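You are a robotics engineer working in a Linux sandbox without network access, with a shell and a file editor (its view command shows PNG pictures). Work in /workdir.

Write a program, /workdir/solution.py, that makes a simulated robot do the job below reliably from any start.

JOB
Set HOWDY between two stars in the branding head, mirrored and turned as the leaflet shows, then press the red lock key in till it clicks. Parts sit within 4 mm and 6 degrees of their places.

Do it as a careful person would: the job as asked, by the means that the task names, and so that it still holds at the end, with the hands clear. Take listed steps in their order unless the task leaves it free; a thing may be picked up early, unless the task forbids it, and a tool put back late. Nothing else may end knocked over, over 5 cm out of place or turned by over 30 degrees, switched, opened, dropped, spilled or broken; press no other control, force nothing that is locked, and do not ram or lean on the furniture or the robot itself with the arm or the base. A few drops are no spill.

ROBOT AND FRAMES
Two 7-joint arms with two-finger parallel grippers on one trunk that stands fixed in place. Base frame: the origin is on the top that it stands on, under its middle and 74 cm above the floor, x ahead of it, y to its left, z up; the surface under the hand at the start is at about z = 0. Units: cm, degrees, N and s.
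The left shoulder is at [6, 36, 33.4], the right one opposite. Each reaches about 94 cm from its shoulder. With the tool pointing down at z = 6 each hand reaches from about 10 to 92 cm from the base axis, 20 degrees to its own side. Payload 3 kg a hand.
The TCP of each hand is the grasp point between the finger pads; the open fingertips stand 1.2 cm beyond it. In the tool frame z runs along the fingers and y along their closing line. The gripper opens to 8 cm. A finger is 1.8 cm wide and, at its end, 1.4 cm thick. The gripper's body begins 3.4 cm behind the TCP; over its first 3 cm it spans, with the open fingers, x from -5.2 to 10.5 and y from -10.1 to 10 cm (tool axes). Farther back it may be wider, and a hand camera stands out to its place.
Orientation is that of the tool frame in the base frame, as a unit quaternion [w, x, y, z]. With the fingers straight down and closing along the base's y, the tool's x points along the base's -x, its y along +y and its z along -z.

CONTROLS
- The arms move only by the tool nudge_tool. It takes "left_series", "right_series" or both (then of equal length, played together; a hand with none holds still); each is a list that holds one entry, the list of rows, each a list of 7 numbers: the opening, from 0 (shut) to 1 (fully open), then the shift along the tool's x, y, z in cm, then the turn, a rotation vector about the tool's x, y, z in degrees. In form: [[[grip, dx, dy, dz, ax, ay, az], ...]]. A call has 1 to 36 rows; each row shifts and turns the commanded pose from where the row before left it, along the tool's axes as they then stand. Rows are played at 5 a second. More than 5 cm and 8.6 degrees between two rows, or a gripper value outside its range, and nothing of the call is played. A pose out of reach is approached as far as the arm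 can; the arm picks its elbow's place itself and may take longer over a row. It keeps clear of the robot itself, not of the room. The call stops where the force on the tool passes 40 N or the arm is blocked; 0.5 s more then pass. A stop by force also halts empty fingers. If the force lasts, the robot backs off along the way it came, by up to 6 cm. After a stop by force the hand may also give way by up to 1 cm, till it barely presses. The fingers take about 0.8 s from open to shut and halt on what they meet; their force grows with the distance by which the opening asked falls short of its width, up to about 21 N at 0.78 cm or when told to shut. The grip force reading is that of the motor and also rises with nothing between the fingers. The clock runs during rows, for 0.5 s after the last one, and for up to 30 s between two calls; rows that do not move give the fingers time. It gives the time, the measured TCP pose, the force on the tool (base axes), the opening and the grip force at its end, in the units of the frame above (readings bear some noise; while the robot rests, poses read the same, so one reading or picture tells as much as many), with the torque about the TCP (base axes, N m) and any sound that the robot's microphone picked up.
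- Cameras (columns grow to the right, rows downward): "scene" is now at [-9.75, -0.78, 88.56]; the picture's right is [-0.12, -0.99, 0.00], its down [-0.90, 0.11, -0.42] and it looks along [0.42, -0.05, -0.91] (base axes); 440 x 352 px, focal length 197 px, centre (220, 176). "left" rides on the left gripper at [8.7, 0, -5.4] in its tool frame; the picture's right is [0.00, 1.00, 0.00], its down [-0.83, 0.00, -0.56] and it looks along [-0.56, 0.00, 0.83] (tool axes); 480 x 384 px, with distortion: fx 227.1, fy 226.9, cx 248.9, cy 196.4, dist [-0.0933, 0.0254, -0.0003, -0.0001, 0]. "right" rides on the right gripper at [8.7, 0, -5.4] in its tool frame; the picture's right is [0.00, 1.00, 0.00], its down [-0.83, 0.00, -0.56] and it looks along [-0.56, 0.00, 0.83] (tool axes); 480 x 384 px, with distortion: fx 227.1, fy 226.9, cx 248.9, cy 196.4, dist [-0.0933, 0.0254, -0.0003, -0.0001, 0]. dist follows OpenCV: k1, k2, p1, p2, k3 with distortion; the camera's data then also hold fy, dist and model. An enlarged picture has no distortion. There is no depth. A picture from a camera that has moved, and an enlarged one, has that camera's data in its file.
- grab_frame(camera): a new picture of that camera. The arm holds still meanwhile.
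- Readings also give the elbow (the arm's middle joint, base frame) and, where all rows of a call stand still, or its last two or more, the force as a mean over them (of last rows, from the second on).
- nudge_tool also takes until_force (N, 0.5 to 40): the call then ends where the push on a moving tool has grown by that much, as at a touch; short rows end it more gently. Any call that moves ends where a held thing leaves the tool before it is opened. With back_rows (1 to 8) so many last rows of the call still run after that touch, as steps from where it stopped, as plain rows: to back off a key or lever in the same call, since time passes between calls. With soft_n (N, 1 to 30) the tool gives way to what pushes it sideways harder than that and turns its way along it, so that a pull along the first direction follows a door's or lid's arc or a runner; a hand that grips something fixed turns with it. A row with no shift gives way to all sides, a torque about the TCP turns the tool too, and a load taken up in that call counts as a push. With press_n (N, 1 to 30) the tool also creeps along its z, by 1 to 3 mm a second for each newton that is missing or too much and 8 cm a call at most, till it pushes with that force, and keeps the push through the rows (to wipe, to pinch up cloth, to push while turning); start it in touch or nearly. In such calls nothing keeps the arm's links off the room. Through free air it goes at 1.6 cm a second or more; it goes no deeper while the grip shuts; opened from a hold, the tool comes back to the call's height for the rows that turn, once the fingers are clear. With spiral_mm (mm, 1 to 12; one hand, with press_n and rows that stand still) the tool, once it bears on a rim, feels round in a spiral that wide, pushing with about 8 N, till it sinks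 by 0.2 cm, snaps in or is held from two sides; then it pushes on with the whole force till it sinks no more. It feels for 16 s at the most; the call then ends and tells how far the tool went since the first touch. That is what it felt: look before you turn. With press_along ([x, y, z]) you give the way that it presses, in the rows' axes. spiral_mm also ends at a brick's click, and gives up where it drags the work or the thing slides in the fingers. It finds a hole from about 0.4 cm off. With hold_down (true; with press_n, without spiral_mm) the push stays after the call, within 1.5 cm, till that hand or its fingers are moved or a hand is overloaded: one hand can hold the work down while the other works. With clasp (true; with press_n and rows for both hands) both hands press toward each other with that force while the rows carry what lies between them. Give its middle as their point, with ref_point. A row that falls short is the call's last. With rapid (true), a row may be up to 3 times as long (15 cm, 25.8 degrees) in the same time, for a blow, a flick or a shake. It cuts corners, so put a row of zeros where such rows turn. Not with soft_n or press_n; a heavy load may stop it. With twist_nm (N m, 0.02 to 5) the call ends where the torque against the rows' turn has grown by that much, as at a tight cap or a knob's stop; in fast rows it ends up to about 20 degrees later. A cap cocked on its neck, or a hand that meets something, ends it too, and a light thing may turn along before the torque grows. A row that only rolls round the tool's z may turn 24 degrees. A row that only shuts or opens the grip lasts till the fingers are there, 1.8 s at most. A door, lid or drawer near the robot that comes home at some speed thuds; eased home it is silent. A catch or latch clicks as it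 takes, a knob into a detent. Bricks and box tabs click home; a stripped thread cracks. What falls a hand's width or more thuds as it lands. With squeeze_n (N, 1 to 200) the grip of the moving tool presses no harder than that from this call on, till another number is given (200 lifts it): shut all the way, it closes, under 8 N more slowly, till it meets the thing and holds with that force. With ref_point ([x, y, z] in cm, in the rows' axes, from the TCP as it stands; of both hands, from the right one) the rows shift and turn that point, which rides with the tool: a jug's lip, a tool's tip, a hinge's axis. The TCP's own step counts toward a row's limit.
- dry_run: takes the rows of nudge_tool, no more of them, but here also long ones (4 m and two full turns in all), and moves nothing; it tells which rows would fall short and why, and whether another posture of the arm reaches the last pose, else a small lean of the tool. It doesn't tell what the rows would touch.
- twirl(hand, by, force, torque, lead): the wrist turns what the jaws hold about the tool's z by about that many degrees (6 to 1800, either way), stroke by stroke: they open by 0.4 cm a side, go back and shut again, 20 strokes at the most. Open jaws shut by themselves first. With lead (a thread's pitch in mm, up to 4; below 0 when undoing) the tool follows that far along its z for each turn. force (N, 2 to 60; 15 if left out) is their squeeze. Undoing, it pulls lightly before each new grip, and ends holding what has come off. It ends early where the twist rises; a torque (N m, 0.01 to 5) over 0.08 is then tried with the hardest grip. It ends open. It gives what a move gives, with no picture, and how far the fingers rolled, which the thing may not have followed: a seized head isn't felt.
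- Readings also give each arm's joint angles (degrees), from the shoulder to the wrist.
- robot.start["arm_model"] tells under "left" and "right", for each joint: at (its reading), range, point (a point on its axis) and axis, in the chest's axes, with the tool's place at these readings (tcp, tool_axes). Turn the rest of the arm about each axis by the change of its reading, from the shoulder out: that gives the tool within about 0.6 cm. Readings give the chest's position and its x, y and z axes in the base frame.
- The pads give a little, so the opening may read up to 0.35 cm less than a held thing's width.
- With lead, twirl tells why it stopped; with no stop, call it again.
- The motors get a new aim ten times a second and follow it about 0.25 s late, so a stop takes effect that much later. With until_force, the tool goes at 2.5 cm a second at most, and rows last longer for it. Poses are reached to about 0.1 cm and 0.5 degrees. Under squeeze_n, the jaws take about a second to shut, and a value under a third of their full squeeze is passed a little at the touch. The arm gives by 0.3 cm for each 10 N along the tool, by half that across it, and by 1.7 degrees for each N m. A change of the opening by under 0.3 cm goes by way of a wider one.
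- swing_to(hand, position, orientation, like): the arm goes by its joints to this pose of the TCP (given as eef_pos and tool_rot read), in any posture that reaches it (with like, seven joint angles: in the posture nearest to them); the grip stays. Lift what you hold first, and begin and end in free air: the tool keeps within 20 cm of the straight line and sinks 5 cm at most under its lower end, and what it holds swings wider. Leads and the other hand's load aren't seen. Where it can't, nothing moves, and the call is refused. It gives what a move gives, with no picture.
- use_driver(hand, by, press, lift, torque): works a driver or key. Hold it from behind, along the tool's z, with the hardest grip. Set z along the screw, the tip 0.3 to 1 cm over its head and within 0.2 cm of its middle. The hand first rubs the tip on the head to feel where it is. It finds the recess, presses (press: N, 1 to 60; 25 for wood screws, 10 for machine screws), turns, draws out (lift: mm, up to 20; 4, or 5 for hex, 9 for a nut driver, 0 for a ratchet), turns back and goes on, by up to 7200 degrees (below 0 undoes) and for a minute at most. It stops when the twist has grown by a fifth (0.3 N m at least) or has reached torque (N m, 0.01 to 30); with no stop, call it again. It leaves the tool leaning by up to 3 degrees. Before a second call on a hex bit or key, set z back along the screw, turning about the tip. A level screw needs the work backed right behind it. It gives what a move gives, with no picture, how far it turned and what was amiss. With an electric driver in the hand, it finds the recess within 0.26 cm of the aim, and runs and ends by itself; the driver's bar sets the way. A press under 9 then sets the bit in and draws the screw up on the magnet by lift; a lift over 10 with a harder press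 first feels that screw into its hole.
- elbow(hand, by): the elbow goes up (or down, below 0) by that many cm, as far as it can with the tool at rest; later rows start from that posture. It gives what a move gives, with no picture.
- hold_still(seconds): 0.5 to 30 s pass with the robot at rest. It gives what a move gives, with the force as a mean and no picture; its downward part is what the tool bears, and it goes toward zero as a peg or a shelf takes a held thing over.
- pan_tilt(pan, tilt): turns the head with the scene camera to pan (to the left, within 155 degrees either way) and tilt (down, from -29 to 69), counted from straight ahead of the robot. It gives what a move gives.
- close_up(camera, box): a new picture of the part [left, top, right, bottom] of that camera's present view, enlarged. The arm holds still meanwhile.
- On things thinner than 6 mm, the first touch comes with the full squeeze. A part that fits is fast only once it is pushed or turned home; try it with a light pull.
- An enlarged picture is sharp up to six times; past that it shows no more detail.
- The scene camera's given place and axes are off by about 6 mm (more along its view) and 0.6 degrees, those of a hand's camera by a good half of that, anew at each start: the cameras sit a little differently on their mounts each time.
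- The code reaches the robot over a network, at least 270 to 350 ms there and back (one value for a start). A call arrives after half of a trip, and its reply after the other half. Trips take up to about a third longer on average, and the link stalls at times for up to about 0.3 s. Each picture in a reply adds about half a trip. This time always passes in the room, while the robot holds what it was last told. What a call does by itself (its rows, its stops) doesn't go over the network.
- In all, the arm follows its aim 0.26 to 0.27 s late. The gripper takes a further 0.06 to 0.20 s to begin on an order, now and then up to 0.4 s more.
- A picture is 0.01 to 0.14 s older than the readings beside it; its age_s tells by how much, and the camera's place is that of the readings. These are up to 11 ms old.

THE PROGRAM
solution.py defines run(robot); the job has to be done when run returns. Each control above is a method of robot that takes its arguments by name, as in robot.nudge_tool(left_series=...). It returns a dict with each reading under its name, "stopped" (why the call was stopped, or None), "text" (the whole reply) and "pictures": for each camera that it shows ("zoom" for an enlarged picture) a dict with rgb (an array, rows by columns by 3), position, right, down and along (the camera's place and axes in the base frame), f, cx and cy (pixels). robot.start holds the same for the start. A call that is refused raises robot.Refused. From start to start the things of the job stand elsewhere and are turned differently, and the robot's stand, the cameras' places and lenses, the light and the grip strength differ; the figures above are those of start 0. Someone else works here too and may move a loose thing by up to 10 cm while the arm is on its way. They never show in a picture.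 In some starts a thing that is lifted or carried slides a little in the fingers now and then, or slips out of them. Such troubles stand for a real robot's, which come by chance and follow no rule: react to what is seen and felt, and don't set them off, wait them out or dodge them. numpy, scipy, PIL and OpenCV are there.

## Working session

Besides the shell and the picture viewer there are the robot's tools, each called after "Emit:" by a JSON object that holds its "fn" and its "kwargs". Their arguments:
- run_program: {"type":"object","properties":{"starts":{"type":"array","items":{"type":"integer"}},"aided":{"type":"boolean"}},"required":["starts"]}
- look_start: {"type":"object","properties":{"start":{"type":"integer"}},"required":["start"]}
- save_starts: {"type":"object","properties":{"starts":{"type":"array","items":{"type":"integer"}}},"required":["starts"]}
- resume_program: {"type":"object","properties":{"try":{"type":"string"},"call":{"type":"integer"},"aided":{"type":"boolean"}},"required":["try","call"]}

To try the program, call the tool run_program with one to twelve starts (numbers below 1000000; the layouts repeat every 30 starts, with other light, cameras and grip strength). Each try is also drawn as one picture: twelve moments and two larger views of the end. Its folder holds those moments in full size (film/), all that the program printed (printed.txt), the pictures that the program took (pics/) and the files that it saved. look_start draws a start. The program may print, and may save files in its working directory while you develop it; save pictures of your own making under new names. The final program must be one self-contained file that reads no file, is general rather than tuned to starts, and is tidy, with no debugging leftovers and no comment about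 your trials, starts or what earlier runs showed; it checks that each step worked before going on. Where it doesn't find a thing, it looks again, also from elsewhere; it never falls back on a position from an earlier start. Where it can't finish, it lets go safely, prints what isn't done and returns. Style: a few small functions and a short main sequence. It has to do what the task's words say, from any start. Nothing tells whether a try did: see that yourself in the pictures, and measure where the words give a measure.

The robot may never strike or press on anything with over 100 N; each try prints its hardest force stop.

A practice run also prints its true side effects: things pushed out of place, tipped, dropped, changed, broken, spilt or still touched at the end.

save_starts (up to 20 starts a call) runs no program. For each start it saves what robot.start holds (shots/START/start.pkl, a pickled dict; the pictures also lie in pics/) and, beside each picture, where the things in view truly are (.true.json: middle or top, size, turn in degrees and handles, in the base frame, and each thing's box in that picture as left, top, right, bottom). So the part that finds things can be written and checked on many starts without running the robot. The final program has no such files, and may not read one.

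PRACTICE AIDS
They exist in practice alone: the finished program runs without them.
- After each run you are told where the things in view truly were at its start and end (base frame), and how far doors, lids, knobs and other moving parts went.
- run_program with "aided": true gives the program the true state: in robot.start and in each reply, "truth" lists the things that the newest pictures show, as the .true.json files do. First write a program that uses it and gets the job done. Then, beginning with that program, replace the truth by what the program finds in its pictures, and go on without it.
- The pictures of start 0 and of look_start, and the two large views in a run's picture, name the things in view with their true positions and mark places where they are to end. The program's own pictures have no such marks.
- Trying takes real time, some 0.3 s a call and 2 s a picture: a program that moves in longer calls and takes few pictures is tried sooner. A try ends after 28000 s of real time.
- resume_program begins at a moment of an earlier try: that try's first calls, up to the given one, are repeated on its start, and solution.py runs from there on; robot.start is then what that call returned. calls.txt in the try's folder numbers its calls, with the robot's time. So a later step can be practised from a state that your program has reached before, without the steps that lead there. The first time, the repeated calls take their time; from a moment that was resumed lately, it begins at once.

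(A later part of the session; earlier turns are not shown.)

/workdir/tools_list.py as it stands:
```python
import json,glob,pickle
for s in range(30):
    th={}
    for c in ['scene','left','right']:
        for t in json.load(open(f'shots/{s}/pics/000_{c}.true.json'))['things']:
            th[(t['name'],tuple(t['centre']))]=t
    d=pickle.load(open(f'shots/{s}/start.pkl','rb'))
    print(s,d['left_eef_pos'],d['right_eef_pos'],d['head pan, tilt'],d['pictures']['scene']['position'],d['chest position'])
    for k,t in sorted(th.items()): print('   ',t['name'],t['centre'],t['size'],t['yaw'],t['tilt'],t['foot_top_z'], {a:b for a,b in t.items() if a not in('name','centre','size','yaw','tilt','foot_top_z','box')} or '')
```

View /workdir/pics/scenes0.png

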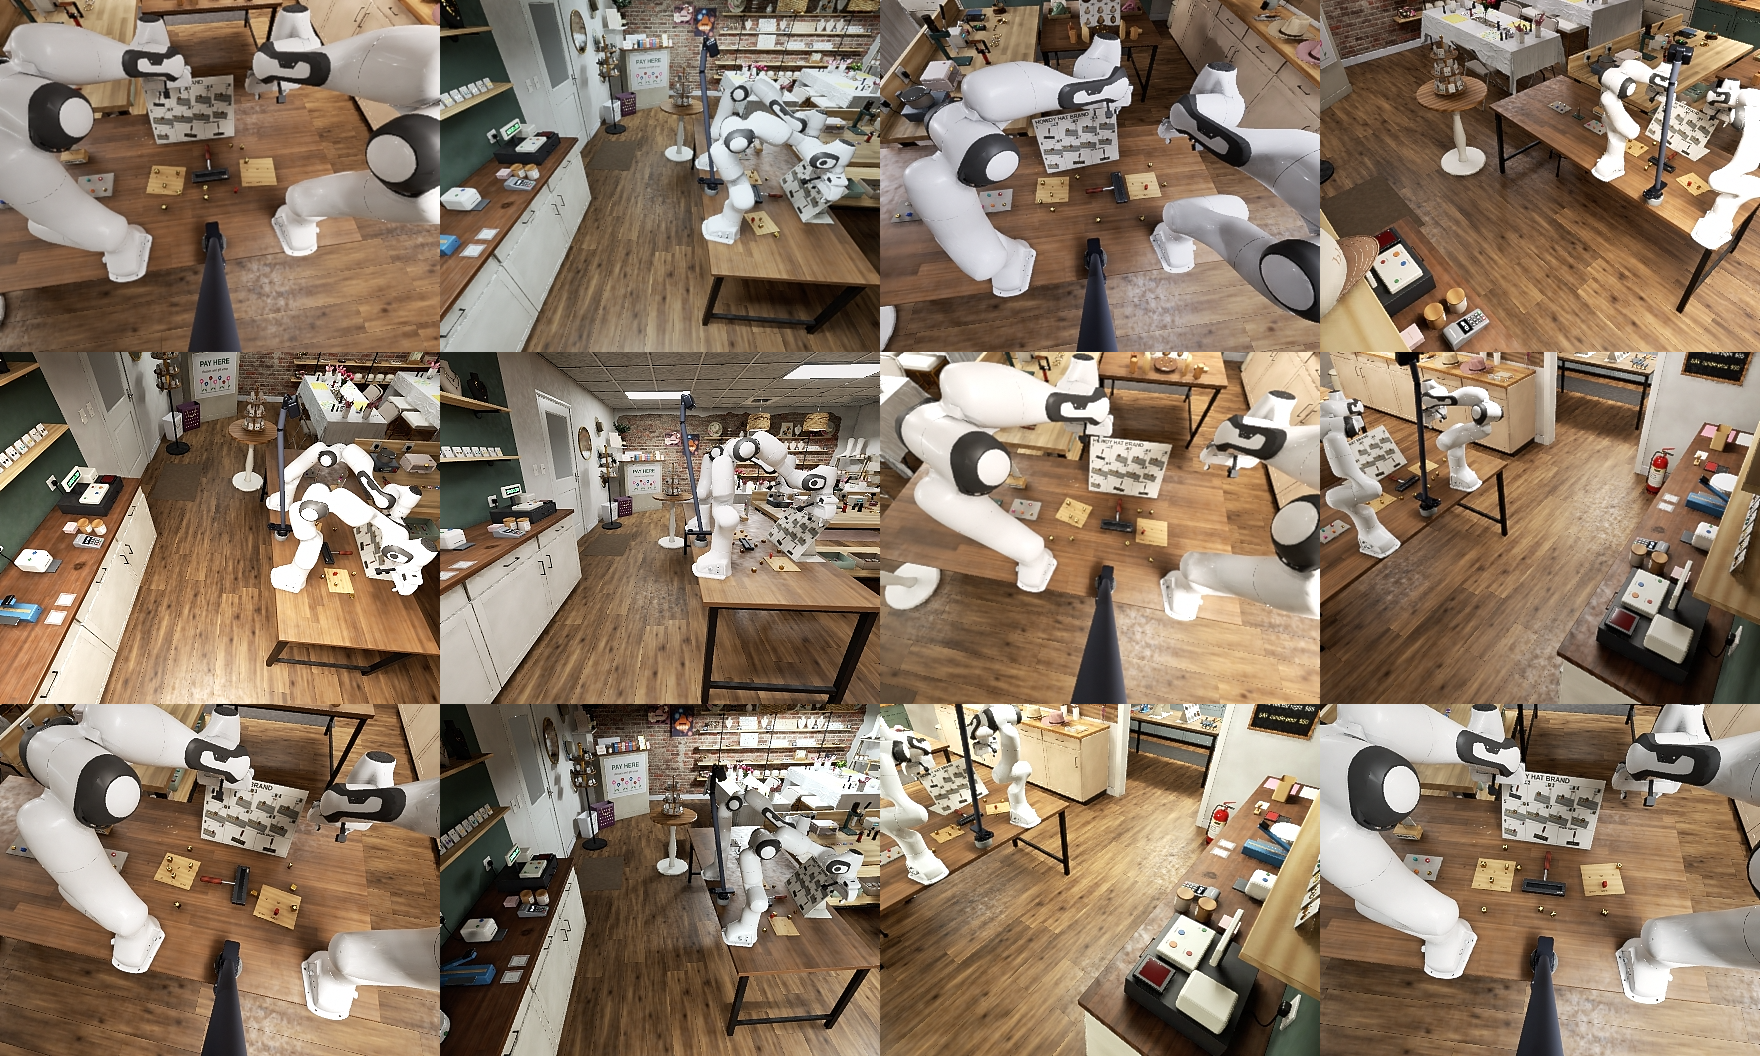

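```bash
cd /workdir; sed -i "s/d\['head pan, tilt'\]/d.get('head pan, tilt')/" tools_list.py; python3 tools_list.py | sed 's/ type//; s/howdy hat brand //' | cut -c1-130 | awk '{$1=$1};1' | head -230
```

```text
0 [62.79, 11.47, 26.37] [48.05, -28.26, 33.34] [-7.1, 65.1] [-9.75 -0.78 88.56] [0.0, -0.0, 33.39]
branding head [39.6, -2.0, 1.4] [18.0, 20.8, 2.7] -90.0 0 [0.0, 2.7]
leaflet [64.4, 3.4, 13.3] [42.0, 19.3, 26.5] -90.0 0 [0.0, 26.5]
letter o [46.4, -20.3, 1.2] [1.9, 2.0, 2.3] 174.0 0 [0.0, 2.3]
letter w [37.5, -20.9, 2.0] [2.4, 2.0, 2.3] -34.0 0 [0.8, 3.1]
letter y [48.1, -14.7, 1.2] [1.4, 2.0, 2.3] 34.0 0 [0.0, 2.3]
star [18.9, 20.8, 1.2] [2.2, 2.0, 2.3] -105.0 0 [0.0, 2.3]
star [21.0, 1.4, 1.2] [2.2, 2.0, 2.3] -24.0 0 [0.0, 2.3]
board [31.4, -25.6, 0.4] [17.0, 15.0, 0.8] -95.0 0 [0.0, 0.8]
board [32.8, 19.7, 0.4] [17.0, 15.0, 0.8] -102.0 0 [0.0, 0.8]
1 [55.7, 5.59, 31.96] [43.88, -37.41, 34.75] None [ -29.57 -126.17 107.54] [0.01, -0.01, 33.4]
branding head [39.3, -2.0, 1.4] [18.0, 20.8, 2.7] -95.0 0 [0.0, 2.7]
leaflet [64.0, -4.5, 13.3] [42.0, 19.3, 26.5] -90.0 0 [0.0, 26.5]
letter h [45.0, 16.8, 1.2] [1.8, 2.0, 2.3] -49.0 0 [0.0, 2.3]
letter o [34.0, -37.9, 1.0] [1.9, 2.0, 2.3] 113.0 90 [0.0, 1.9]
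board [27.9, -28.0, 0.4] [17.0, 15.0, 0.8] -74.0 0 [0.0, 0.8]
board [32.4, 19.3, 0.4] [17.0, 15.0, 0.8] -89.0 0 [0.0, 0.8]
2 [54.04, -10.6, 35.44] [35.55, -37.87, 35.09] [-6.5, 59.8] [-9.06 -0.79 89.17] [-0.01, -0.0, 33.41]
branding head [33.8, -8.6, 1.4] [18.0, 20.8, 2.7] 2.0 0 [0.0, 2.7]
leaflet [59.9, 2.4, 13.3] [42.0, 19.3, 26.5] -83.0 0 [0.0, 26.5]
letter e [40.5, 13.8, 2.0] [1.3, 2.0, 2.3] -93.0 0 [0.8, 3.1]
letter h [42.9, 5.4, 1.2] [1.8, 2.0, 2.3] -134.0 0 [0.0, 2.3]
letter o [46.0, -36.7, 1.2] [1.9, 2.0, 2.3] -156.0 0 [0.0, 2.3]
letter y [32.7, -40.9, 1.2] [1.4, 2.0, 2.3] -175.0 0 [0.0, 2.3]
lock key [31.7, -30.5, 2.5] [1.4, 2.0, 3.4] 78.0 0 [0.8, 4.2]
star [17.4, -3.4, 1.2] [2.2, 2.0, 2.3] 174.0 0 [0.0, 2.3]
board [34.0, -29.5, 0.4] [17.0, 15.0, 0.8] -90.0 0 [0.0, 0.8]
3 [42.72, 34.09, 34.31] [54.01, -1.19, 32.84] None [-156.56 -68.38 155.29] [-0.01, -0.0, 33.41]
branding head [39.0, 15.3, 1.4] [18.0, 20.8, 2.7] -89.0 0 [0.0, 2.7]
leaflet [62.9, 23.1, 13.3] [42.0, 19.3, 26.5] -93.0 0 [0.0, 26.5]
letter a [37.6, 45.7, 2.0] [2.0, 2.0, 2.3] -90.0 0 [0.8, 3.1]
letter e [37.6, 35.3, 2.0] [1.3, 2.0, 2.3] -90.0 0 [0.8, 3.1]
letter l [30.4, 40.5, 2.0] [1.2, 2.0, 2.3] -90.0 0 [0.8, 3.1]
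star [47.9, 32.2, 1.2] [2.2, 2.0, 2.3] 133.0 0 [0.0, 2.3]
board [30.8, -8.9, 0.4] [17.0, 15.0, 0.8] -106.0 0 [0.0, 0.8]
board [34.0, 40.5, 0.4] [17.0, 15.0, 0.8] -90.0 0 [0.0, 0.8]
4 [59.48, -9.42, 28.07] [42.67, -51.87, 33.8] None [ -35.2 -116.84 137.45] [-0.0, 0.01, 33.41]
branding head [37.9, -12.8, 1.4] [18.0, 20.8, 2.7] -85.0 0 [0.0, 2.7]
leaflet [64.0, -9.9, 13.3] [42.0, 19.3, 26.5] -94.0 0 [0.0, 26.5]
letter o [44.6, -29.2, 1.2] [1.9, 2.0, 2.3] 35.0 0 [0.0, 2.3]
letter w [39.3, -45.2, 1.0] [2.4, 2.0, 2.3] -9.0 90 [0.0, 2.0]
letter y [30.9, -38.4, 2.0] [1.4, 2.0, 2.3] 55.0 0 [0.8, 3.1]
lock key [32.0, -30.9, 2.5] [1.4, 2.0, 3.4] -89.0 0 [0.8, 4.2]
board [34.0, -34.5, 0.4] [17.0, 15.0, 0.8] -90.0 0 [0.0, 0.8]
5 [55.53, 6.96, 35.18] [54.8, -33.05, 30.15] None [ -22.6 -146.93 65.9 ] [-0.0, -0.02, 33.41]
branding head [25.5, 0.9, 1.4] [18.0, 20.8, 2.7] 88.0 0 [0.0, 2.7]
leaflet [64.9, -1.8, 13.3] [42.0, 19.3, 26.5] -89.0 0 [0.0, 26.5]
letter d [51.7, -10.1, 1.2] [1.6, 2.0, 2.3] 110.0 0 [0.0, 2.3]
letter h [39.5, -1.3, 1.2] [1.8, 2.0, 2.3] -2.0 0 [0.0, 2.3]
letter o [42.0, -34.1, 2.0] [1.9, 2.0, 2.3] 30.0 0 [0.8, 3.1]
letter w [48.0, 6.8, 1.2] [2.4, 2.0, 2.3] -80.0 0 [0.0, 2.3]
lock key [41.8, -20.2, 2.5] [1.4, 2.0, 3.4] 153.0 0 [0.8, 4.2]
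board [34.0, 20.5, 0.4] [17.0, 15.0, 0.8] -90.0 0 [0.0, 0.8]
board [45.2, -27.0, 0.4] [17.0, 15.0, 0.8] -90.0 0 [0.0, 0.8]
6 [57.24, 17.63, 35.06] [51.36, -39.86, 32.9] [10.6, 66.0] [-9.93 1.13 88.46] [0.0, -0.01, 33.4]
branding head [39.8, -1.1, 1.4] [18.0, 20.8, 2.7] -89.0 0 [0.0, 2.7]
leaflet [64.3, -1.6, 13.3] [42.0, 19.3, 26.5] -89.0 0 [0.0, 26.5]
letter a [41.7, 29.0, 2.0] [2.0, 2.0, 2.3] -104.0 0 [0.8, 3.1]
letter w [44.0, -13.3, 1.2] [2.4, 2.0, 2.3] -47.0 0 [0.0, 2.3]
star [44.4, -20.1, 1.2] [2.2, 2.0, 2.3] -33.0 0 [0.0, 2.3]
board [32.2, -21.0, 0.4] [17.0, 15.0, 0.8] -89.0 0 [0.0, 0.8]
board [37.0, 24.9, 0.4] [17.0, 15.0, 0.8] -104.0 0 [0.0, 0.8]
7 [61.2, -2.43, 33.62] [28.71, -44.18, 33.76] None [-150.63 109.74 139.21] [-0.01, 0.01, 33.41]
branding head [40.6, -12.7, 1.4] [18.0, 20.8, 2.7] -87.0 0 [0.0, 2.7]
leaflet [64.5, -11.5, 13.3] [42.0, 19.3, 26.5] -87.0 0 [0.0, 26.5]
letter e [37.6, 5.3, 2.0] [1.3, 2.0, 2.3] -90.0 0 [0.8, 3.1]
letter h [19.1, -6.3, 1.2] [1.8, 2.0, 2.3] 38.0 0 [0.0, 2.3]
letter o [33.6, -49.1, 1.2] [1.9, 2.0, 2.3] 68.0 0 [0.0, 2.3]
letter w [24.7, -32.9, 1.2] [2.4, 2.0, 2.3] 147.0 0 [0.0, 2.3]
letter y [23.0, -26.8, 1.2] [1.4, 2.0, 2.3] -89.0 0 [0.0, 2.3]
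lock key [39.4, -31.5, 2.5] [1.4, 2.0, 3.4] 176.0 0 [0.8, 4.2]
star [18.3, -18.4, 1.2] [2.2, 2.0, 2.3] -90.0 0 [0.0, 2.3]
board [34.0, 10.5, 0.4] [17.0, 15.0, 0.8] -90.0 0 [0.0, 0.8]
board [40.6, -34.3, 0.4] [17.0, 15.0, 0.8] -95.0 0 [0.0, 0.8]
8 [59.88, 13.71, 26.77] [50.93, -27.76, 25.01] [12.0, 63.3] [-9.6 1.36 88.76] [0.0, -0.01, 33.41]
branding head [33.6, 8.2, 1.4] [18.0, 20.8, 2.7] 2.0 0 [0.0, 2.7]
leaflet [63.6, 2.5, 13.3] [42.0, 19.3, 26.5] -95.0 0 [0.0, 26.5]
letter a [39.7, 34.8, 2.0] [2.0, 2.0, 2.3] -97.0 0 [0.8, 3.1]
letter h [47.7, 27.5, 1.2] [1.8, 2.0, 2.3] -6.0 0 [0.0, 2.3]
letter o [31.1, -5.4, 1.0] [1.9, 2.0, 2.3] 162.0 90 [0.0, 2.0]
letter w [37.0, -21.7, 1.2] [2.4, 2.0, 2.3] -24.0 90 [0.0, 2.4]
letter y [47.9, -19.6, 1.2] [1.4, 2.0, 2.3] -113.0 0 [0.0, 2.3]
lock key [24.1, -15.3, 2.5] [1.4, 2.0, 3.4] -100.0 0 [0.8, 4.2]
star [19.2, 25.1, 1.2] [2.2, 2.0, 2.3] 61.0 0 [0.0, 2.3]
star [27.3, -22.3, 2.0] [2.2, 2.0, 2.3] 8.0 0 [0.8, 3.1]
board [27.6, -15.9, 0.4] [17.0, 15.0, 0.8] -100.0 0 [0.0, 0.8]
board [35.5, 30.0, 0.4] [17.0, 15.0, 0.8] -97.0 0 [0.0, 0.8]
9 [52.06, 12.08, 32.75] [50.21, -42.23, 34.59] None [ -55.93 -159.67 129.97] [-0.01, -0.0, 33.4]
branding head [38.7, 0.0, 1.4] [18.0, 20.8, 2.7] -87.0 0 [0.0, 2.7]
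leaflet [63.6, -1.9, 13.3] [42.0, 19.3, 26.5] -96.0 0 [0.0, 26.5]
letter a [37.6, 25.7, 2.0] [2.0, 2.0, 2.3] -90.0 0 [0.8, 3.1]
letter e [37.6, 15.3, 2.0] [1.3, 2.0, 2.3] -90.0 0 [0.8, 3.1]
letter h [45.0, 14.0, 1.2] [1.8, 2.0, 2.3] -74.0 0 [0.0, 2.3]
letter w [40.5, -23.0, 2.0] [2.4, 2.0, 2.3] 100.0 0 [0.8, 3.1]
letter y [47.6, -17.1, 1.2] [1.4, 2.0, 2.3] -3.0 0 [0.0, 2.3]
board [33.5, -29.3, 0.4] [17.0, 15.0, 0.8] -93.0 0 [0.0, 0.8]
board [34.0, 20.5, 0.4] [17.0, 15.0, 0.8] -90.0 0 [0.0, 0.8]
10 [61.99, -4.24, 27.0] [47.17, -47.83, 30.41] None [-152.18 78.03 111.21] [0.01, -0.02, 33.42]
branding head [39.6, -12.0, 1.4] [18.0, 20.8, 2.7] -90.0 0 [0.0, 2.7]
leaflet [63.4, -23.7, 13.3] [42.0, 19.3, 26.5] -84.0 0 [0.0, 26.5]
letter o [33.5, -41.6, 2.0] [1.9, 2.0, 2.3] -53.0 0 [0.8, 3.1]
letter w [48.3, -24.9, 1.2] [2.4, 2.0, 2.3] -36.0 0 [0.0, 2.3]
star [46.1, -34.7, 1.2] [2.2, 2.0, 2.3] -99.0 0 [0.0, 2.3]
board [28.1, 8.1, 0.4] [17.0, 15.0, 0.8] -95.0 0 [0.0, 0.8]
board [29.5, -34.2, 0.4] [17.0, 15.0, 0.8] -122.0 0 [0.0, 0.8]
11 [59.95, 23.68, 25.13] [53.0, -26.16, 32.64] [6.5, 63.5] [-9.53 0.74 88.73] [-0.0, 0.0, 33.4]
branding head [37.4, 2.8, 1.4] [18.0, 20.8, 2.7] -91.0 0 [0.0, 2.7]
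leaflet [62.5, 4.0, 13.3] [42.0, 19.3, 26.5] -93.0 0 [0.0, 26.5]
letter a [37.6, 30.7, 2.0] [2.0, 2.0, 2.3] -90.0 0 [0.8, 3.1]
letter d [17.2, 25.9, 1.2] [1.6, 2.0, 2.3] -71.0 0 [0.0, 2.3]
letter h [48.1, 22.9, 1.2] [1.8, 2.0, 2.3] -89.0 0 [0.0, 2.3]
letter o [43.5, -28.9, 2.0] [1.9, 2.0, 2.3] -12.0 0 [0.8, 3.1]
letter w [21.5, -22.4, 1.2] [2.4, 2.0, 2.3] -113.0 0 [0.0, 2.3]
lock key [33.5, -22.3, 2.5] [1.4, 2.0, 3.4] -80.0 0 [0.8, 4.2]
star [20.0, 3.2, 1.2] [2.2, 2.0, 2.3] 86.0 0 [0.0, 2.3]
star [38.1, 15.0, 1.2] [2.2, 2.0, 2.3] -42.0 0 [0.0, 2.3]
board [34.0, 25.5, 0.4] [17.0, 15.0, 0.8] -90.0 0 [0.0, 0.8]
board [37.1, -21.7, 0.4] [17.0, 15.0, 0.8] -80.0 0 [0.0, 0.8]
12 [49.72, 21.92, 25.53] [50.8, -21.14, 31.42] None [-63.17 166.22 136.84] [-0.0, 0.02, 33.42]
branding head [40.4, 5.3, 1.4] [18.0, 20.8, 2.7] -94.0 0 [0.0, 2.7]
leaflet [65.0, 6.6, 13.3] [42.0, 19.3, 26.5] -86.0 0 [0.0, 26.5]
letter a [37.6, 35.7, 2.0] [2.0, 2.0, 2.3] -90.0 0 [0.8, 3.1]
letter e [37.6, 25.3, 2.0] [1.3, 2.0, 2.3] -90.0 0 [0.8, 3.1]
letter w [45.5, -26.8, 1.2] [2.4, 2.0, 2.3] 57.0 0 [0.0, 2.3]
star [44.9, 24.0, 1.2] [2.2, 2.0, 2.3] -155.0 0 [0.0, 2.3]
board [34.0, -14.5, 0.4] [17.0, 15.0, 0.8] -90.0 0 [0.0, 0.8]
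board [34.0, 30.5, 0.4] [17.0, 15.0, 0.8] -90.0 0 [0.0, 0.8]
13 [51.54, 21.87, 25.05] [54.43, -22.29, 34.14] None [-11.99 143.88 99.17] [-0.0, 0.01, 33.39]
branding head [39.4, 6.5, 1.4] [18.0, 20.8, 2.7] -90.0 0 [0.0, 2.7]
leaflet [62.6, 5.5, 13.3] [42.0, 19.3, 26.5] -94.0 0 [0.0, 26.5]
letter a [37.6, 35.7, 2.0] [2.0, 2.0, 2.3] -90.0 0 [0.8, 3.1]
letter d [44.4, 19.9, 1.2] [1.6, 2.0, 2.3] -136.0 0 [0.0, 2.3]
letter e [37.6, 25.3, 2.0] [1.3, 2.0, 2.3] -90.0 0 [0.8, 3.1]
board [34.0, 30.5, 0.4] [17.0, 15.0, 0.8] -90.0 0 [0.0, 0.8]
board [39.1, -17.1, 0.4] [17.0, 15.0, 0.8] -86.0 0 [0.0, 0.8]
14 [51.13, 14.42, 34.67] [48.29, -23.6, 30.5] [-2.8, 60.0] [-9.05 -0.34 89.15] [0.0, 0.01, 33.41]
branding head [40.1, 0.5, 1.4] [18.0, 20.8, 2.7] -90.0 0 [0.0, 2.7]
leaflet [63.8, 0.2, 13.3] [42.0, 19.3, 26.5] -88.0 0 [0.0, 26.5]
letter a [37.6, 25.7, 2.0] [2.0, 2.0, 2.3] -90.0 0 [0.8, 3.1]
letter e [37.6, 15.3, 2.0] [1.3, 2.0, 2.3] -90.0 0 [0.8, 3.1]
letter o [49.8, -20.0, 1.2] [1.9, 2.0, 2.3] 173.0 0 [0.0, 2.3]
letter w [41.8, -11.8, 1.2] [2.4, 2.0, 2.3] -121.0 0 [0.0, 2.3]
lock key [29.6, -12.3, 0.7] [1.4, 2.0, 3.4] -38.0 90 [0.0, 1.4]
star [47.2, 26.1, 1.2] [2.2, 2.0, 2.3] 108.0 0 [0.0, 2.3]
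board [34.0, -24.5, 0.4] [17.0, 15.0, 0.8] -90.0 0 [0.0, 0.8]
board [34.0, 20.5, 0.4] [17.0, 15.0, 0.8] -90.0 0 [0.0, 0.8]
15 [50.43, 31.26, 30.31] [54.61, -13.57, 33.44] [2.2, 63.6] [-9.5 0.25 88.72] [0.0, -0.01, 33.39]
branding head [39.1, 10.5, 1.4] [18.0, 20.8, 2.7] -95.0 0 [0.0, 2.7]
leaflet [64.1, 9.8, 13.3] [42.0, 19.3, 26.5] -89.0 0 [0.0, 26.5]
letter a [37.6, 35.7, 2.0] [2.0, 2.0, 2.3] -90.0 0 [0.8, 3.1]
letter d [43.8, 29.2, 1.0] [1.6, 2.0, 2.3] 84.0 90 [0.0, 2.0]
letter e [37.6, 25.3, 2.0] [1.3, 2.0, 2.3] -90.0 0 [0.8, 3.1]
letter h [50.3, 25.5, 1.2] [1.8, 2.0, 2.3] -164.0 0 [0.0, 2.3]
red round bead [37.0, 61.2, 1.9] [2.0, 2.0, 1.8] -90.0 0 [1.0, 2.8]
board [34.0, 30.5, 0.4] [17.0, 15.0, 0.8] -90.0 0 [0.0, 0.8]
board [38.7, -17.8, 0.4] [17.0, 15.0, 0.8] -105.0 0 [0.0, 0.8]
16 [52.92, 41.37, 31.03] [57.91, -8.13, 27.94] None [-120.52 -46.54 150.14] [0.02, 0.01, 33.4]
bead board [34.0, 64.0, 0.8] [17.0, 12.0, 1.6] -90.0 0 [0.0, 1.6]
branding head [39.6, 8.0, 1.4] [18.0, 20.8, 2.7] -90.0 0 [0.0, 2.7]
leaflet [63.2, -4.4, 13.3] [42.0, 19.3, 26.5] -96.0 0 [0.0, 26.5]
letter a [37.6, 36.6, 2.0] [2.0, 2.0, 2.3] -68.0 0 [0.8, 3.1]
letter e [41.5, 27.0, 2.0] [1.3, 2.0, 2.3] -68.0 0 [0.8, 3.1]
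letter h [41.4, 34.0, 2.0] [1.8, 2.0, 2.3] -103.0 0 [0.8, 3.1]
letter o [45.9, -15.2, 2.0] [1.9, 2.0, 2.3] -32.0 0 [0.8, 3.1]
sample hat pin [51.5, 75.5, 11.5] [11.0, 6.0, 23.0] -90.0 0 [0.0, 23.0]
board [36.2, 30.4, 0.4] [17.0, 15.0, 0.8] -68.0 0 [0.0, 0.8]
board [40.2, -14.7, 0.4] [17.0, 15.0, 0.8] -84.0 0 [0.0, 0.8]
17 [49.36, 15.88, 30.66] [64.02, -26.61, 26.84] None [-26.26 137.2 127.25] [-0.01, -0.01, 33.4]
branding head [38.4, 6.8, 1.4] [18.0, 20.8, 2.7] -80.0 0 [0.0, 2.7]
leaflet [66.2, 0.6, 13.3] [42.0, 19.3, 26.5] -89.0 0 [0.0, 26.5]
letter e [34.6, 29.0, 2.0] [1.3, 2.0, 2.3] -84.0 0 [0.8, 3.1]
letter y [41.3, -7.4, 1.2] [1.4, 2.0, 2.3] 143.0 0 [0.0, 2.3]
star [36.8, -15.5, 2.0] [2.2, 2.0, 2.3] -141.0 0 [0.8, 3.1]
star [36.9, 45.2, 1.1] [2.2, 2.0, 2.3] 80.0 90 [0.0, 2.2]
board [29.1, -17.7, 0.4] [17.0, 15.0, 0.8] -99.0 0 [0.0, 0.8]
board [30.5, 33.8, 0.4] [17.0, 15.0, 0.8] -84.0 0 [0.0, 0.8]
18 [51.18, 6.62, 33.56] [45.73, -51.11, 33.97] None [ -28.39 -150.58 70.48] [0.01, 0.01, 33.38]
branding head [39.7, -4.5, 1.4] [18.0, 20.8, 2.7] -93.0 0 [0.0, 2.7]
leaflet [63.4, -3.5, 13.3] [42.0, 19.3, 26.5] -89.0 0 [0.0, 26.5]
letter a [47.0, 22.1, 2.0] [2.0, 2.0, 2.3] -98.0 0 [0.8, 3.1]
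letter d [49.5, 18.1, 2.0] [1.6, 2.0, 2.3] -23.0 0 [0.8, 3.1]
letter e [45.5, 11.8, 2.0] [1.3, 2.0, 2.3] -98.0 0 [0.8, 3.1]
letter l [39.1, 17.9, 2.0] [1.2, 2.0, 2.3] -98.0 0 [0.8, 3.1]
letter o [40.5, 9.4, 2.0] [1.9, 2.0, 2.3] 151.0 0 [0.8, 3.1]
letter w [34.6, -31.1, 2.0] [2.4, 2.0, 2.3] 72.0 0 [0.8, 3.1]
letter y [45.8, -33.5, 1.2] [1.4, 2.0, 2.3] -79.0 0 [0.0, 2.3]
lock key [30.7, -27.3, 2.5] [1.4, 2.0, 3.4] -136.0 0 [0.8, 4.2]
board [33.7, -25.4, 0.4] [17.0, 15.0, 0.8] -90.0 0 [0.0, 0.8]
board [42.7, 17.4, 0.4] [17.0, 15.0, 0.8] -98.0 0 [0.0, 0.8]
19 [51.15, 27.71, 29.08] [62.88, -19.74, 35.28] None [-151.93 -90.14 98.2 ] [0.02, 0.0, 33.39]
branding head [40.5, 9.9, 1.4] [18.0, 20.8, 2.7] -85.0 0 [0.0, 2.7]
leaflet [65.6, 2.7, 13.3] [42.0, 19.3, 26.5] -91.0 0 [0.0, 26.5]
board [26.4, 33.3, 0.4] [17.0, 15.0, 0.8] -96.0 0 [0.0, 0.8]
20 [55.49, -7.33, 34.72] [39.72, -55.72, 31.54] None [ -1.49 137.47 50.98] [-0.03, 0.01, 33.4]
branding head [40.5, -6.1, 1.4] [18.0, 20.8, 2.7] -89.0 0 [0.0, 2.7]
leaflet [63.5, -3.0, 13.3] [42.0, 19.3, 26.5] -93.0 0 [0.0, 26.5]
letter d [44.7, 7.1, 1.2] [1.6, 2.0, 2.3] -116.0 0 [0.0, 2.3]
letter w [24.5, -27.7, 1.2] [2.4, 2.0, 2.3] 11.0 0 [0.0, 2.3]
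letter y [41.5, -30.7, 2.0] [1.4, 2.0, 2.3] 116.0 0 [0.8, 3.1]
star [36.3, -37.6, 2.0] [2.2, 2.0, 2.3] 76.0 0 [0.8, 3.1]
board [37.8, -32.9, 0.4] [17.0, 15.0, 0.8] -91.0 0 [0.0, 0.8]
21 [59.92, 29.45, 32.78] [49.73, -17.12, 28.96] None [-15.71 128.96 123.36] [-0.01, 0.01, 33.42]
branding head [40.2, 10.4, 1.4] [18.0, 20.8, 2.7] -88.0 0 [0.0, 2.7]
leaflet [64.9, 1.6, 13.3] [42.0, 19.3, 26.5] -95.0 0 [0.0, 26.5]
letter w [46.6, -26.1, 1.2] [2.4, 2.0, 2.3] 79.0 0 [0.0, 2.3]
letter y [40.8, -11.2, 1.2] [1.4, 2.0, 2.3] -132.0 0 [0.0, 2.3]
star [46.1, -4.0, 1.2] [2.2, 2.0, 2.3] -139.0 0 [0.0, 2.3]
board [23.3, -14.6, 0.4] [17.0, 15.0, 0.8] -108.0 0 [0.0, 0.8]
board [34.0, 30.5, 0.4] [17.0, 15.0, 0.8] -90.0 0 [0.0, 0.8]
22 [60.65, 8.8, 25.03] [41.93, -33.35, 27.7] [5.4, 64.6] [-9.66 0.59 88.61] [0.0, 0.01, 33.41]
branding head [40.1, -1.2, 1.4] [18.0, 20.8, 2.7] -90.0 0 [0.0, 2.7]
leaflet [63.1, -1.9, 13.3] [42.0, 19.3, 26.5] -93.0 0 [0.0, 26.5]
letter o [47.2, -27.0, 1.2] [1.9, 2.0, 2.3] -54.0 0 [0.0, 2.3]
letter w [36.0, -12.2, 1.0] [2.4, 2.0, 2.3] 6.0 90 [0.0, 2.0]
lock key [30.7, -22.9, 2.5] [1.4, 2.0, 3.4] -99.0 0 [0.8, 4.2]
star [51.0, 25.7, 1.2] [2.2, 2.0, 2.3] 109.0 0 [0.0, 2.3]
board [34.0, 20.5, 0.4] [17.0, 15.0, 0.8] -90.0 0 [0.0, 0.8]
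board [34.3, -23.4, 0.4] [17.0, 15.0, 0.8] -99.0 0 [0.0, 0.8]
23 [63.24, 1.78, 30.1] [39.49, -36.32, 30.09] None [-150.71 94.41 99.61] [0.0, -0.0, 33.41]
branding head [28.4, -4.7, 1.4] [18.0, 20.8, 2.7] 92.0 0 [0.0, 2.7]
leaflet [61.5, -11.7, 13.3] [42.0, 19.3, 26.5] -89.0 0 [0.0, 26.5]
letter y [45.7, -41.0, 2.0] [1.4, 2.0, 2.3] -111.0 0 [0.8, 3.1]
lock key [38.7, -30.4, 2.5] [1.4, 2.0, 3.4] -54.0 0 [0.8, 4.2]
star [32.9, -27.9, 2.0] [2.2, 2.0, 2.3] 129.0 0 [0.8, 3.1]
star [45.7, -9.2, 1.2] [2.2, 2.0, 2.3] 1.0 0 [0.0, 2.3]
board [38.3, 18.9, 0.4] [17.0, 15.0, 0.8] -95.0 0 [0.0, 0.8]
board [39.6, -33.4, 0.4] [17.0, 15.0, 0.8] -97.0 0 [0.0, 0.8]
24 [56.05, 10.19, 32.36] [48.46, -29.26, 26.3] None [-50.47 284.96 80.08] [-0.01, 0.01, 33.39]
branding head [39.4, 3.0, 1.4] [18.0, 20.8, 2.7] -94.0 0 [0.0, 2.7]
leaflet [63.4, 8.1, 13.3] [42.0, 19.3, 26.5] -95.0 0 [0.0, 26.5]
```

```bash
cd /workdir; python3 tools_list.py | sed 's/ type//; s/howdy hat brand //' | cut -c1-130 | awk '{$1=$1};1' | tail -n +231 | grep -v leaflet
cat > lib0.py <<'E'
import numpy as np, cv2, pickle
from scipy.spatial.transform import Rotation as Rot
def quat2R(q): return Rot.from_quat([q[1],q[2],q[3],q[0]]).as_matrix()
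DOWN=np.diag([-1.,1,-1])
def Rz(a): return Rot.from_euler('z',a,degrees=True).as_matrix()
def Ry(a): return Rot.from_euler('y',a,degrees=True).as_matrix()
def Rx(a): return Rot.from_euler('x',a,degrees=True).as_matrix()
class B:
    def __init__(s,robot):
        s.r=robot; s.last=robot.start; s.g={'left':1.,'right':1.}
    def pose(s,h): return np.array(s.last[h+'_eef_pos']),quat2R(s.last[h+'_tool_rot'])
    def go(s,h,p,R=None,g=None,step=4.5,**k):
        p0,R0=s.pose(h); p=np.array(p,float)
        if R is None:R=R0
        if g is not None:s.g[h]=g
        rv=Rot.from_matrix(R0.T@R).as_rotvec(degrees=True)
        n=int(max(1,np.ceil(np.linalg.norm(p-p0)/step),np.ceil(np.linalg.norm(rv)/8)))
        rows=[];Rc=R0
        for i in range(n):
            rows.append([s.g[h],*(Rc.T@(p-p0)/n),*(rv/n)]); Rc=Rc@Rot.from_rotvec(rv/n,degrees=True).as_matrix()
        for i in range(0,n,36):
            s.last=s.r.nudge_tool(**{h+'_series':[[list(map(float,r)) for r in rows[i:i+36]]]},**k)
        print(h,'->',np.round(p,2),s.last[h+'_eef_pos'],s.last['stopped'],s.last[h+'_joint angles'],s.last['time'],list(s.last['pictures']))
        return s.last
E
cat lib0.py > solution.py; cat >> solution.py <<'E'
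def run(robot):
    b=B(robot)
    b.go('right',[40,-40,33],DOWN)
    b.go('left',[50,3,32],DOWN)
    r=robot.grab_frame(camera='left'); print(r['text']); print(r.keys())
    b.go('left',[50,3,24],Ry(-25)@DOWN)
    robot.grab_frame(camera='left')
    for box in ([60,20,260,180],[220,20,420,180],[60,130,260,290],[220,130,420,290]):
        r=robot.close_up(camera='left',box=box); print({k:(v if k!='rgb' else v.shape) for k,v in r['pictures']['zoom'].items()})
    b.go('left',[33,-2,20],Ry(34)@DOWN)
    robot.grab_frame(camera='left')
    robot.close_up(camera='left',box=[150,100,350,260])
    print(r['text'])
E
```

```text
letter h [44.7, 18.0, 1.2] [1.8, 2.0, 2.3] -167.0 0 [0.0, 2.3]
letter w [36.6, -14.7, 1.0] [2.4, 2.0, 2.3] 124.0 90 [0.0, 2.0]
letter y [46.1, -21.0, 1.2] [1.4, 2.0, 2.3] -175.0 0 [0.0, 2.3]
board [28.1, -22.4, 0.4] [17.0, 15.0, 0.8] -80.0 0 [0.0, 0.8]
board [30.6, 24.8, 0.4] [17.0, 15.0, 0.8] -100.0 0 [0.0, 0.8]
25 [55.61, -6.36, 28.18] [45.63, -52.04, 35.32] None [-126.35 100.44 105.94] [-0.01, 0.01, 33.41]
branding head [39.6, -12.0, 1.4] [18.0, 20.8, 2.7] -90.0 0 [0.0, 2.7]
letter o [43.3, -25.1, 1.2] [1.9, 2.0, 2.3] -146.0 0 [0.0, 2.3]
letter w [46.4, -33.2, 1.2] [2.4, 2.0, 2.3] -61.0 0 [0.0, 2.3]
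board [34.0, -34.5, 0.4] [17.0, 15.0, 0.8] -90.0 0 [0.0, 0.8]
board [35.3, 14.5, 0.4] [17.0, 15.0, 0.8] -106.0 0 [0.0, 0.8]
26 [51.53, 40.2, 35.2] [68.14, -14.13, 30.92] [5.6, 64.6] [-9.66 0.62 88.62] [-0.0, -0.01, 33.39]
branding head [39.2, 9.4, 1.4] [18.0, 20.8, 2.7] -91.0 0 [0.0, 2.7]
letter a [44.3, 38.2, 2.0] [2.0, 2.0, 2.3] -89.0 0 [0.8, 3.1]
letter d [49.9, 36.0, 0.8] [1.6, 2.0, 2.3] 173.0 90 [0.0, 1.6]
letter e [44.5, 27.8, 2.0] [1.3, 2.0, 2.3] -89.0 0 [0.8, 3.1]
letter l [37.2, 32.8, 2.0] [1.2, 2.0, 2.3] -89.0 0 [0.8, 3.1]
red round bead [37.0, 61.2, 1.9] [2.0, 2.0, 1.8] -90.0 0 [1.0, 2.8]
teal barrel bead [37.0, 66.8, 2.0] [1.7, 1.7, 2.0] -90.0 0 [1.0, 3.0]
board [40.8, 32.9, 0.4] [17.0, 15.0, 0.8] -89.0 0 [0.0, 0.8]
27 [50.17, 25.76, 29.91] [61.75, -22.22, 26.66] None [-133.29 -103.75 101.57] [0.0, -0.01, 33.4]
branding head [39.6, 9.9, 1.4] [18.0, 20.8, 2.7] -95.0 0 [0.0, 2.7]
letter d [45.1, 28.7, 1.2] [1.6, 2.0, 2.3] 141.0 0 [0.0, 2.3]
letter o [51.4, -29.0, 1.2] [1.9, 2.0, 2.3] 141.0 0 [0.0, 2.3]
board [27.9, 33.5, 0.4] [17.0, 15.0, 0.8] -95.0 0 [0.0, 0.8]
board [29.2, -11.5, 0.4] [17.0, 15.0, 0.8] -99.0 0 [0.0, 0.8]
28 [55.6, 6.53, 34.66] [55.87, -39.92, 27.86] None [ -36.84 -224.18 86.47] [-0.01, -0.02, 33.41]
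branding head [39.6, 3.0, 1.3] [18.0, 20.8, 2.7] -90.0 0 [-0.1, 2.7]
letter d [45.4, 22.2, 1.2] [1.6, 2.0, 2.3] -96.0 0 [0.0, 2.3]
letter h [43.3, 16.1, 1.2] [1.8, 2.0, 2.3] 70.0 0 [0.0, 2.3]
letter w [41.3, -30.2, 1.2] [2.4, 2.0, 2.3] 162.0 0 [0.0, 2.3]
board [33.7, 24.3, 0.4] [17.0, 15.0, 0.8] -87.0 0 [0.0, 0.8]
29 [53.38, 9.31, 29.3] [56.72, -38.59, 31.25] [1.2, 63.8] [-9.53 0.13 88.7 ] [0.01, -0.01, 33.39]
branding head [40.5, -3.1, 1.4] [18.0, 20.8, 2.7] -85.0 0 [0.0, 2.7]
letter a [30.2, 25.9, 2.0] [2.0, 2.0, 2.3] -95.0 0 [0.8, 3.1]
letter d [21.1, 27.1, 2.0] [1.6, 2.0, 2.3] 11.0 0 [0.8, 3.1]
letter o [39.9, -17.0, 1.2] [1.9, 2.0, 2.3] 61.0 0 [0.0, 2.3]
letter w [19.0, -24.4, 2.0] [2.4, 2.0, 2.3] 96.0 0 [0.8, 3.1]
star [25.6, -7.9, 1.2] [2.2, 2.0, 2.3] 166.0 0 [0.0, 2.3]
star [38.7, 21.8, 1.2] [2.2, 2.0, 2.3] 44.0 0 [0.0, 2.3]
board [26.1, 21.1, 0.4] [17.0, 15.0, 0.8] -95.0 0 [0.0, 0.8]
```

Emit:
{"fn": "run_program", "kwargs": {"starts": [0], "aided": true}}

```text
start 0: the program ran to its end; ended at 12 s after 12 calls; force stops 0; side effects: none; picture: runs/004_start0/film.png
truly, at the start (base frame, cm): branding head middle [39.6, -2.0, 1.4], turned -90.0 degrees; star type middle [21.0, 1.4, 1.2], turned -24.0 degrees; letter y type middle [48.1, -14.7, 1.2], turned 34.0 degrees; letter w type middle [37.5, -20.9, 2.0], turned -34.0 degrees; letter o type middle [46.4, -20.3, 1.2], turned 174.0 degrees; star type middle [18.9, 20.8, 1.2], turned -105.0 degrees; howdy hat brand leaflet middle [64.4, 3.4, 13.3], turned -90.0 degrees; type board middle [31.4, -25.6, 0.4], turned -95.0 degrees; type board middle [32.8, 19.7, 0.4], turned -102.0 degrees
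truly, at the end (base frame, cm): branding head middle [39.6, -2.0, 1.4], turned -90.0 degrees; star type middle [21.0, 1.4, 1.2], turned -24.0 degrees; letter y type middle [48.1, -14.7, 1.2], turned 34.0 degrees; letter d type middle [25.8, 1.2, 1.2], turned -135.0 degrees; letter w type middle [37.5, -20.9, 2.0], turned -34.0 degrees; letter o type middle [46.4, -20.3, 1.2], turned 174.0 degrees; letter h type middle [24.9, 13.8, 2.0], turned -158.0 degrees; star type middle [18.9, 20.8, 1.2], turned -105.0 degrees; lock key middle [22.5, -13.1, 1.7], turned 66.0 degrees; letter e type middle [35.3, 13.9, 2.0], turned -102.0 degrees; letter l type middle [29.3, 20.4, 2.0], turned -102.0 degrees; type board middle [32.8, 19.7, 0.4], turned -102.0 degrees; type board middle [31.4, -25.6, 0.4], turned -95.0 degrees; letter a type middle [37.4, 24.0, 2.0], turned -102.0 degrees; howdy hat brand leaflet middle [64.4, 3.4, 13.3], turned -90.0 degrees
right -> [ 40. -40.  33.] [40.19, -40.03, 33.03] None [-1.2, -37.1, -5.1, 153.6, -3.5, 63.4, -3.8] 2.3 []
left -> [50.  3. 32.] [49.97, 2.96, 32.04] None [25.5, 1.0, 11.5, 119.1, -0.4, 59.8, 37.3] 4.0 []
taken
dict_keys(['stopped', 'text', 'taken', 'truth', 'pictures'])
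left -> [50.  3. 24.] [49.95, 3.04, 24.02] None [25.9, 1.7, 11.7, 136.8, -36.5, 26.1, 68.4] 6.2 []
{'position': array([39.89,  2.93, 25.24]), 'right': array([-4.0e-04,  1.0e+00,  2.3e-03]), 'down': array([ 0.5185, -0.0018,  0.8552]), 'along': array([ 0.8552,  0.0015, -0.5185]), 'f': 495.5, 'cx': 451.8, 'cy': 419.7, 'age_s': 0.124, 'rgb': (384, 480, 3)}
{'position': array([39.89,  2.93, 25.24]), 'right': array([-5.0e-04,  1.0e+00,  2.3e-03]), 'down': array([ 0.5185, -0.0017,  0.8552]), 'along': array([ 0.8552,  0.0016, -0.5185]), 'f': 497.0, 'cx': 69.6, 'cy': 419.8, 'age_s': 0.116, 'rgb': (384, 480, 3)}
{'position': array([39.89,  2.93, 25.24]), 'right': array([-5.0e-04,  1.0e+00,  2.3e-03]), 'down': array([ 0.5185, -0.0017,  0.8551]), 'along': array([ 0.8552,  0.0016, -0.5185]), 'f': 508.7, 'cx': 454.1, 'cy': 158.6, 'age_s': 0.125, 'rgb': (384, 480, 3)}
{'position': array([39.89,  2.93, 25.24]), 'right': array([-5.0e-04,  1.0e+00,  2.3e-03]), 'down': array([ 0.5185, -0.0017,  0.8552]), 'along': array([ 0.8552,  0.0016, -0.5185]), 'f': 512.8, 'cx': 67.5, 'cy': 158.5, 'age_s': 0.127, 'rgb': (384, 480, 3)}
left -> [33. -2. 20.] [32.96, -2.11, 20.04] None [27.3, 10.6, 19.0, 125.8, 22.3, 69.8, 34.0] 11.2 []
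2.26 times; it has an f, cx and cy of its own
```

```bash
cd /workdir; ls runs/004_start0 runs/004_start0/*/; cat runs/004_start0/calls.txt
```

```text
runs/004_start0:
calls.txt
film
film.png
pics
printed.txt
solution.py

runs/004_start0/film/:
00_0s.png
01_0s.png
02_6s.png
03_6s.png
04_6s.png
05_6s.png
06_12s.png
07_12s.png
08_12s.png
09_12s.png
10_12s.png
11_12s.png

runs/004_start0/pics/:
000_left.json
000_left.png
000_right.json
000_right.png
000_scene.json
000_scene.png
003_left.json
003_left.png
006_left.json
006_left.png
007_zoom.json
007_zoom.png
008_zoom.json
008_zoom.png
009_zoom.json
009_zoom.png
010_zoom.json
010_zoom.png
012_left.json
012_left.png
014_zoom.json
014_zoom.png
1 2.3 s nudge_tool
2 4.0 s nudge_tool
3 4.4 s grab_frame
4 6.2 s nudge_tool
5 6.5 s grab_frame
6 7.1 s close_up
7 7.6 s close_up
8 8.1 s close_up
9 8.5 s close_up
10 11.2 s nudge_tool
11 11.6 s grab_frame
12 12.1 s close_up
```

View /workdir/runs/004_start0/film.png

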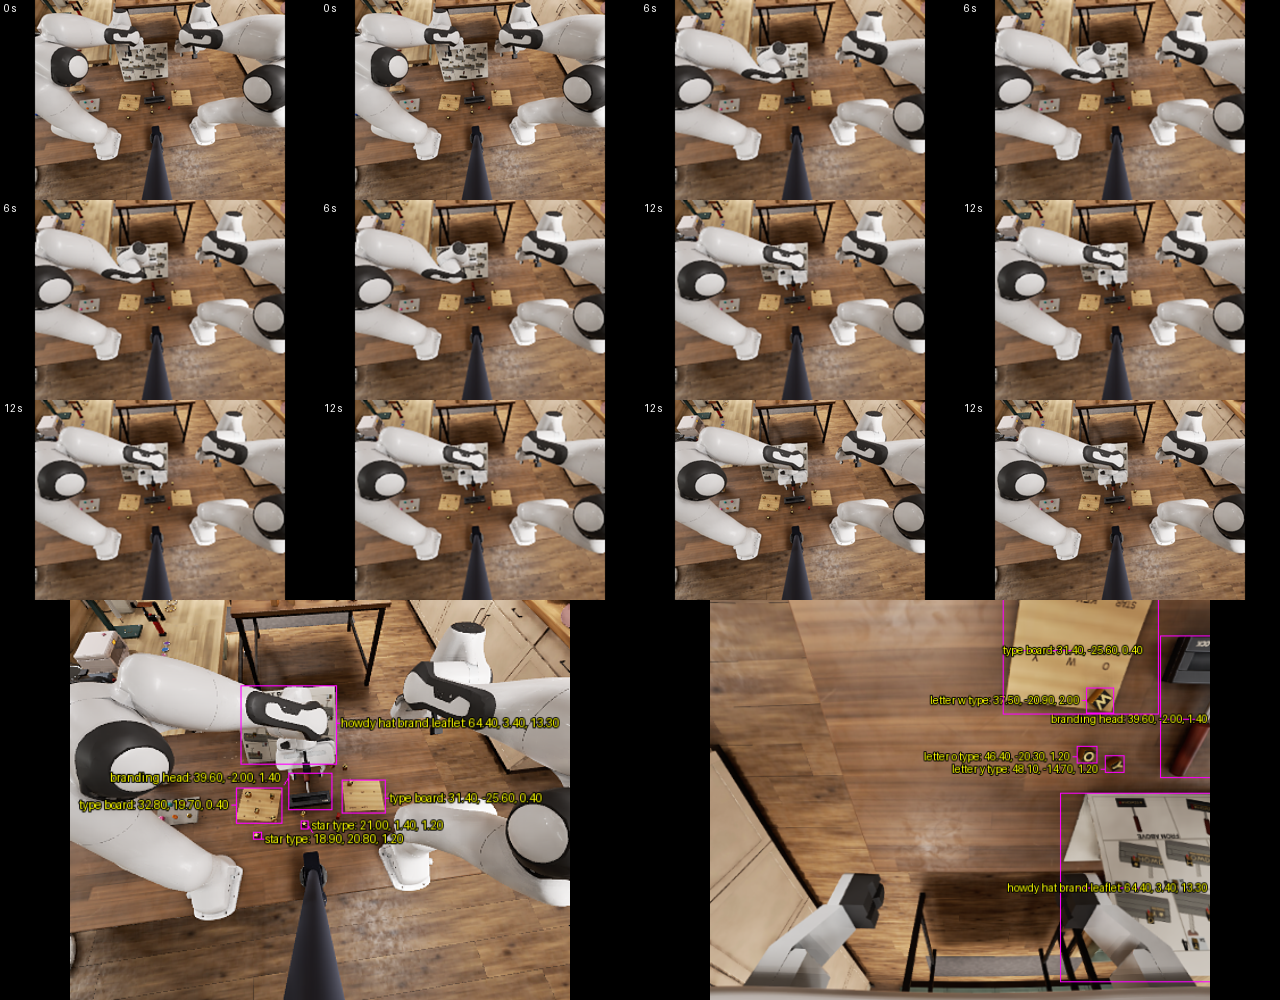

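```bash
cd /workdir; cat > mont.py <<'E'
import sys,cv2,numpy as np
# mont.py out cols scale rot files...
out,cols,sc,rot=sys.argv[1],int(sys.argv[2]),float(sys.argv[3]),int(sys.argv[4])
ims=[]
for f in sys.argv[5:]:
    a=cv2.imread(f)
    if rot:a=a[::-1,::-1]
    a=cv2.resize(a,None,fx=sc,fy=sc,interpolation=cv2.INTER_CUBIC if sc>=1 else cv2.INTER_AREA)
    cv2.putText(a,f.split('/')[-1][:-4],(3,12),0,0.45,(0,255,255),1)
    ims.append(a)
H=max(a.shape[0] for a in ims);W=max(a.shape[1] for a in ims)
ims=[cv2.copyMakeBorder(a,0,H-a.shape[0],0,W-a.shape[1],0) for a in ims]
while len(ims)%cols:ims.append(ims[0]*0)
cv2.imwrite(out,np.vstack([np.hstack(ims[i:i+cols]) for i in range(0,len(ims),cols)]))
E
P=runs/004_start0/pics; python3 mont.py pics/a.png 2 1.6 1 $P/010_zoom.png $P/009_zoom.png $P/008_zoom.png $P/007_zoom.png;  python3 mont.py pics/b.png 2 1.6 1 $P/003_left.png $P/006_left.png $P/012_left.png $P/014_zoom.png
```

```text
(no output)
```

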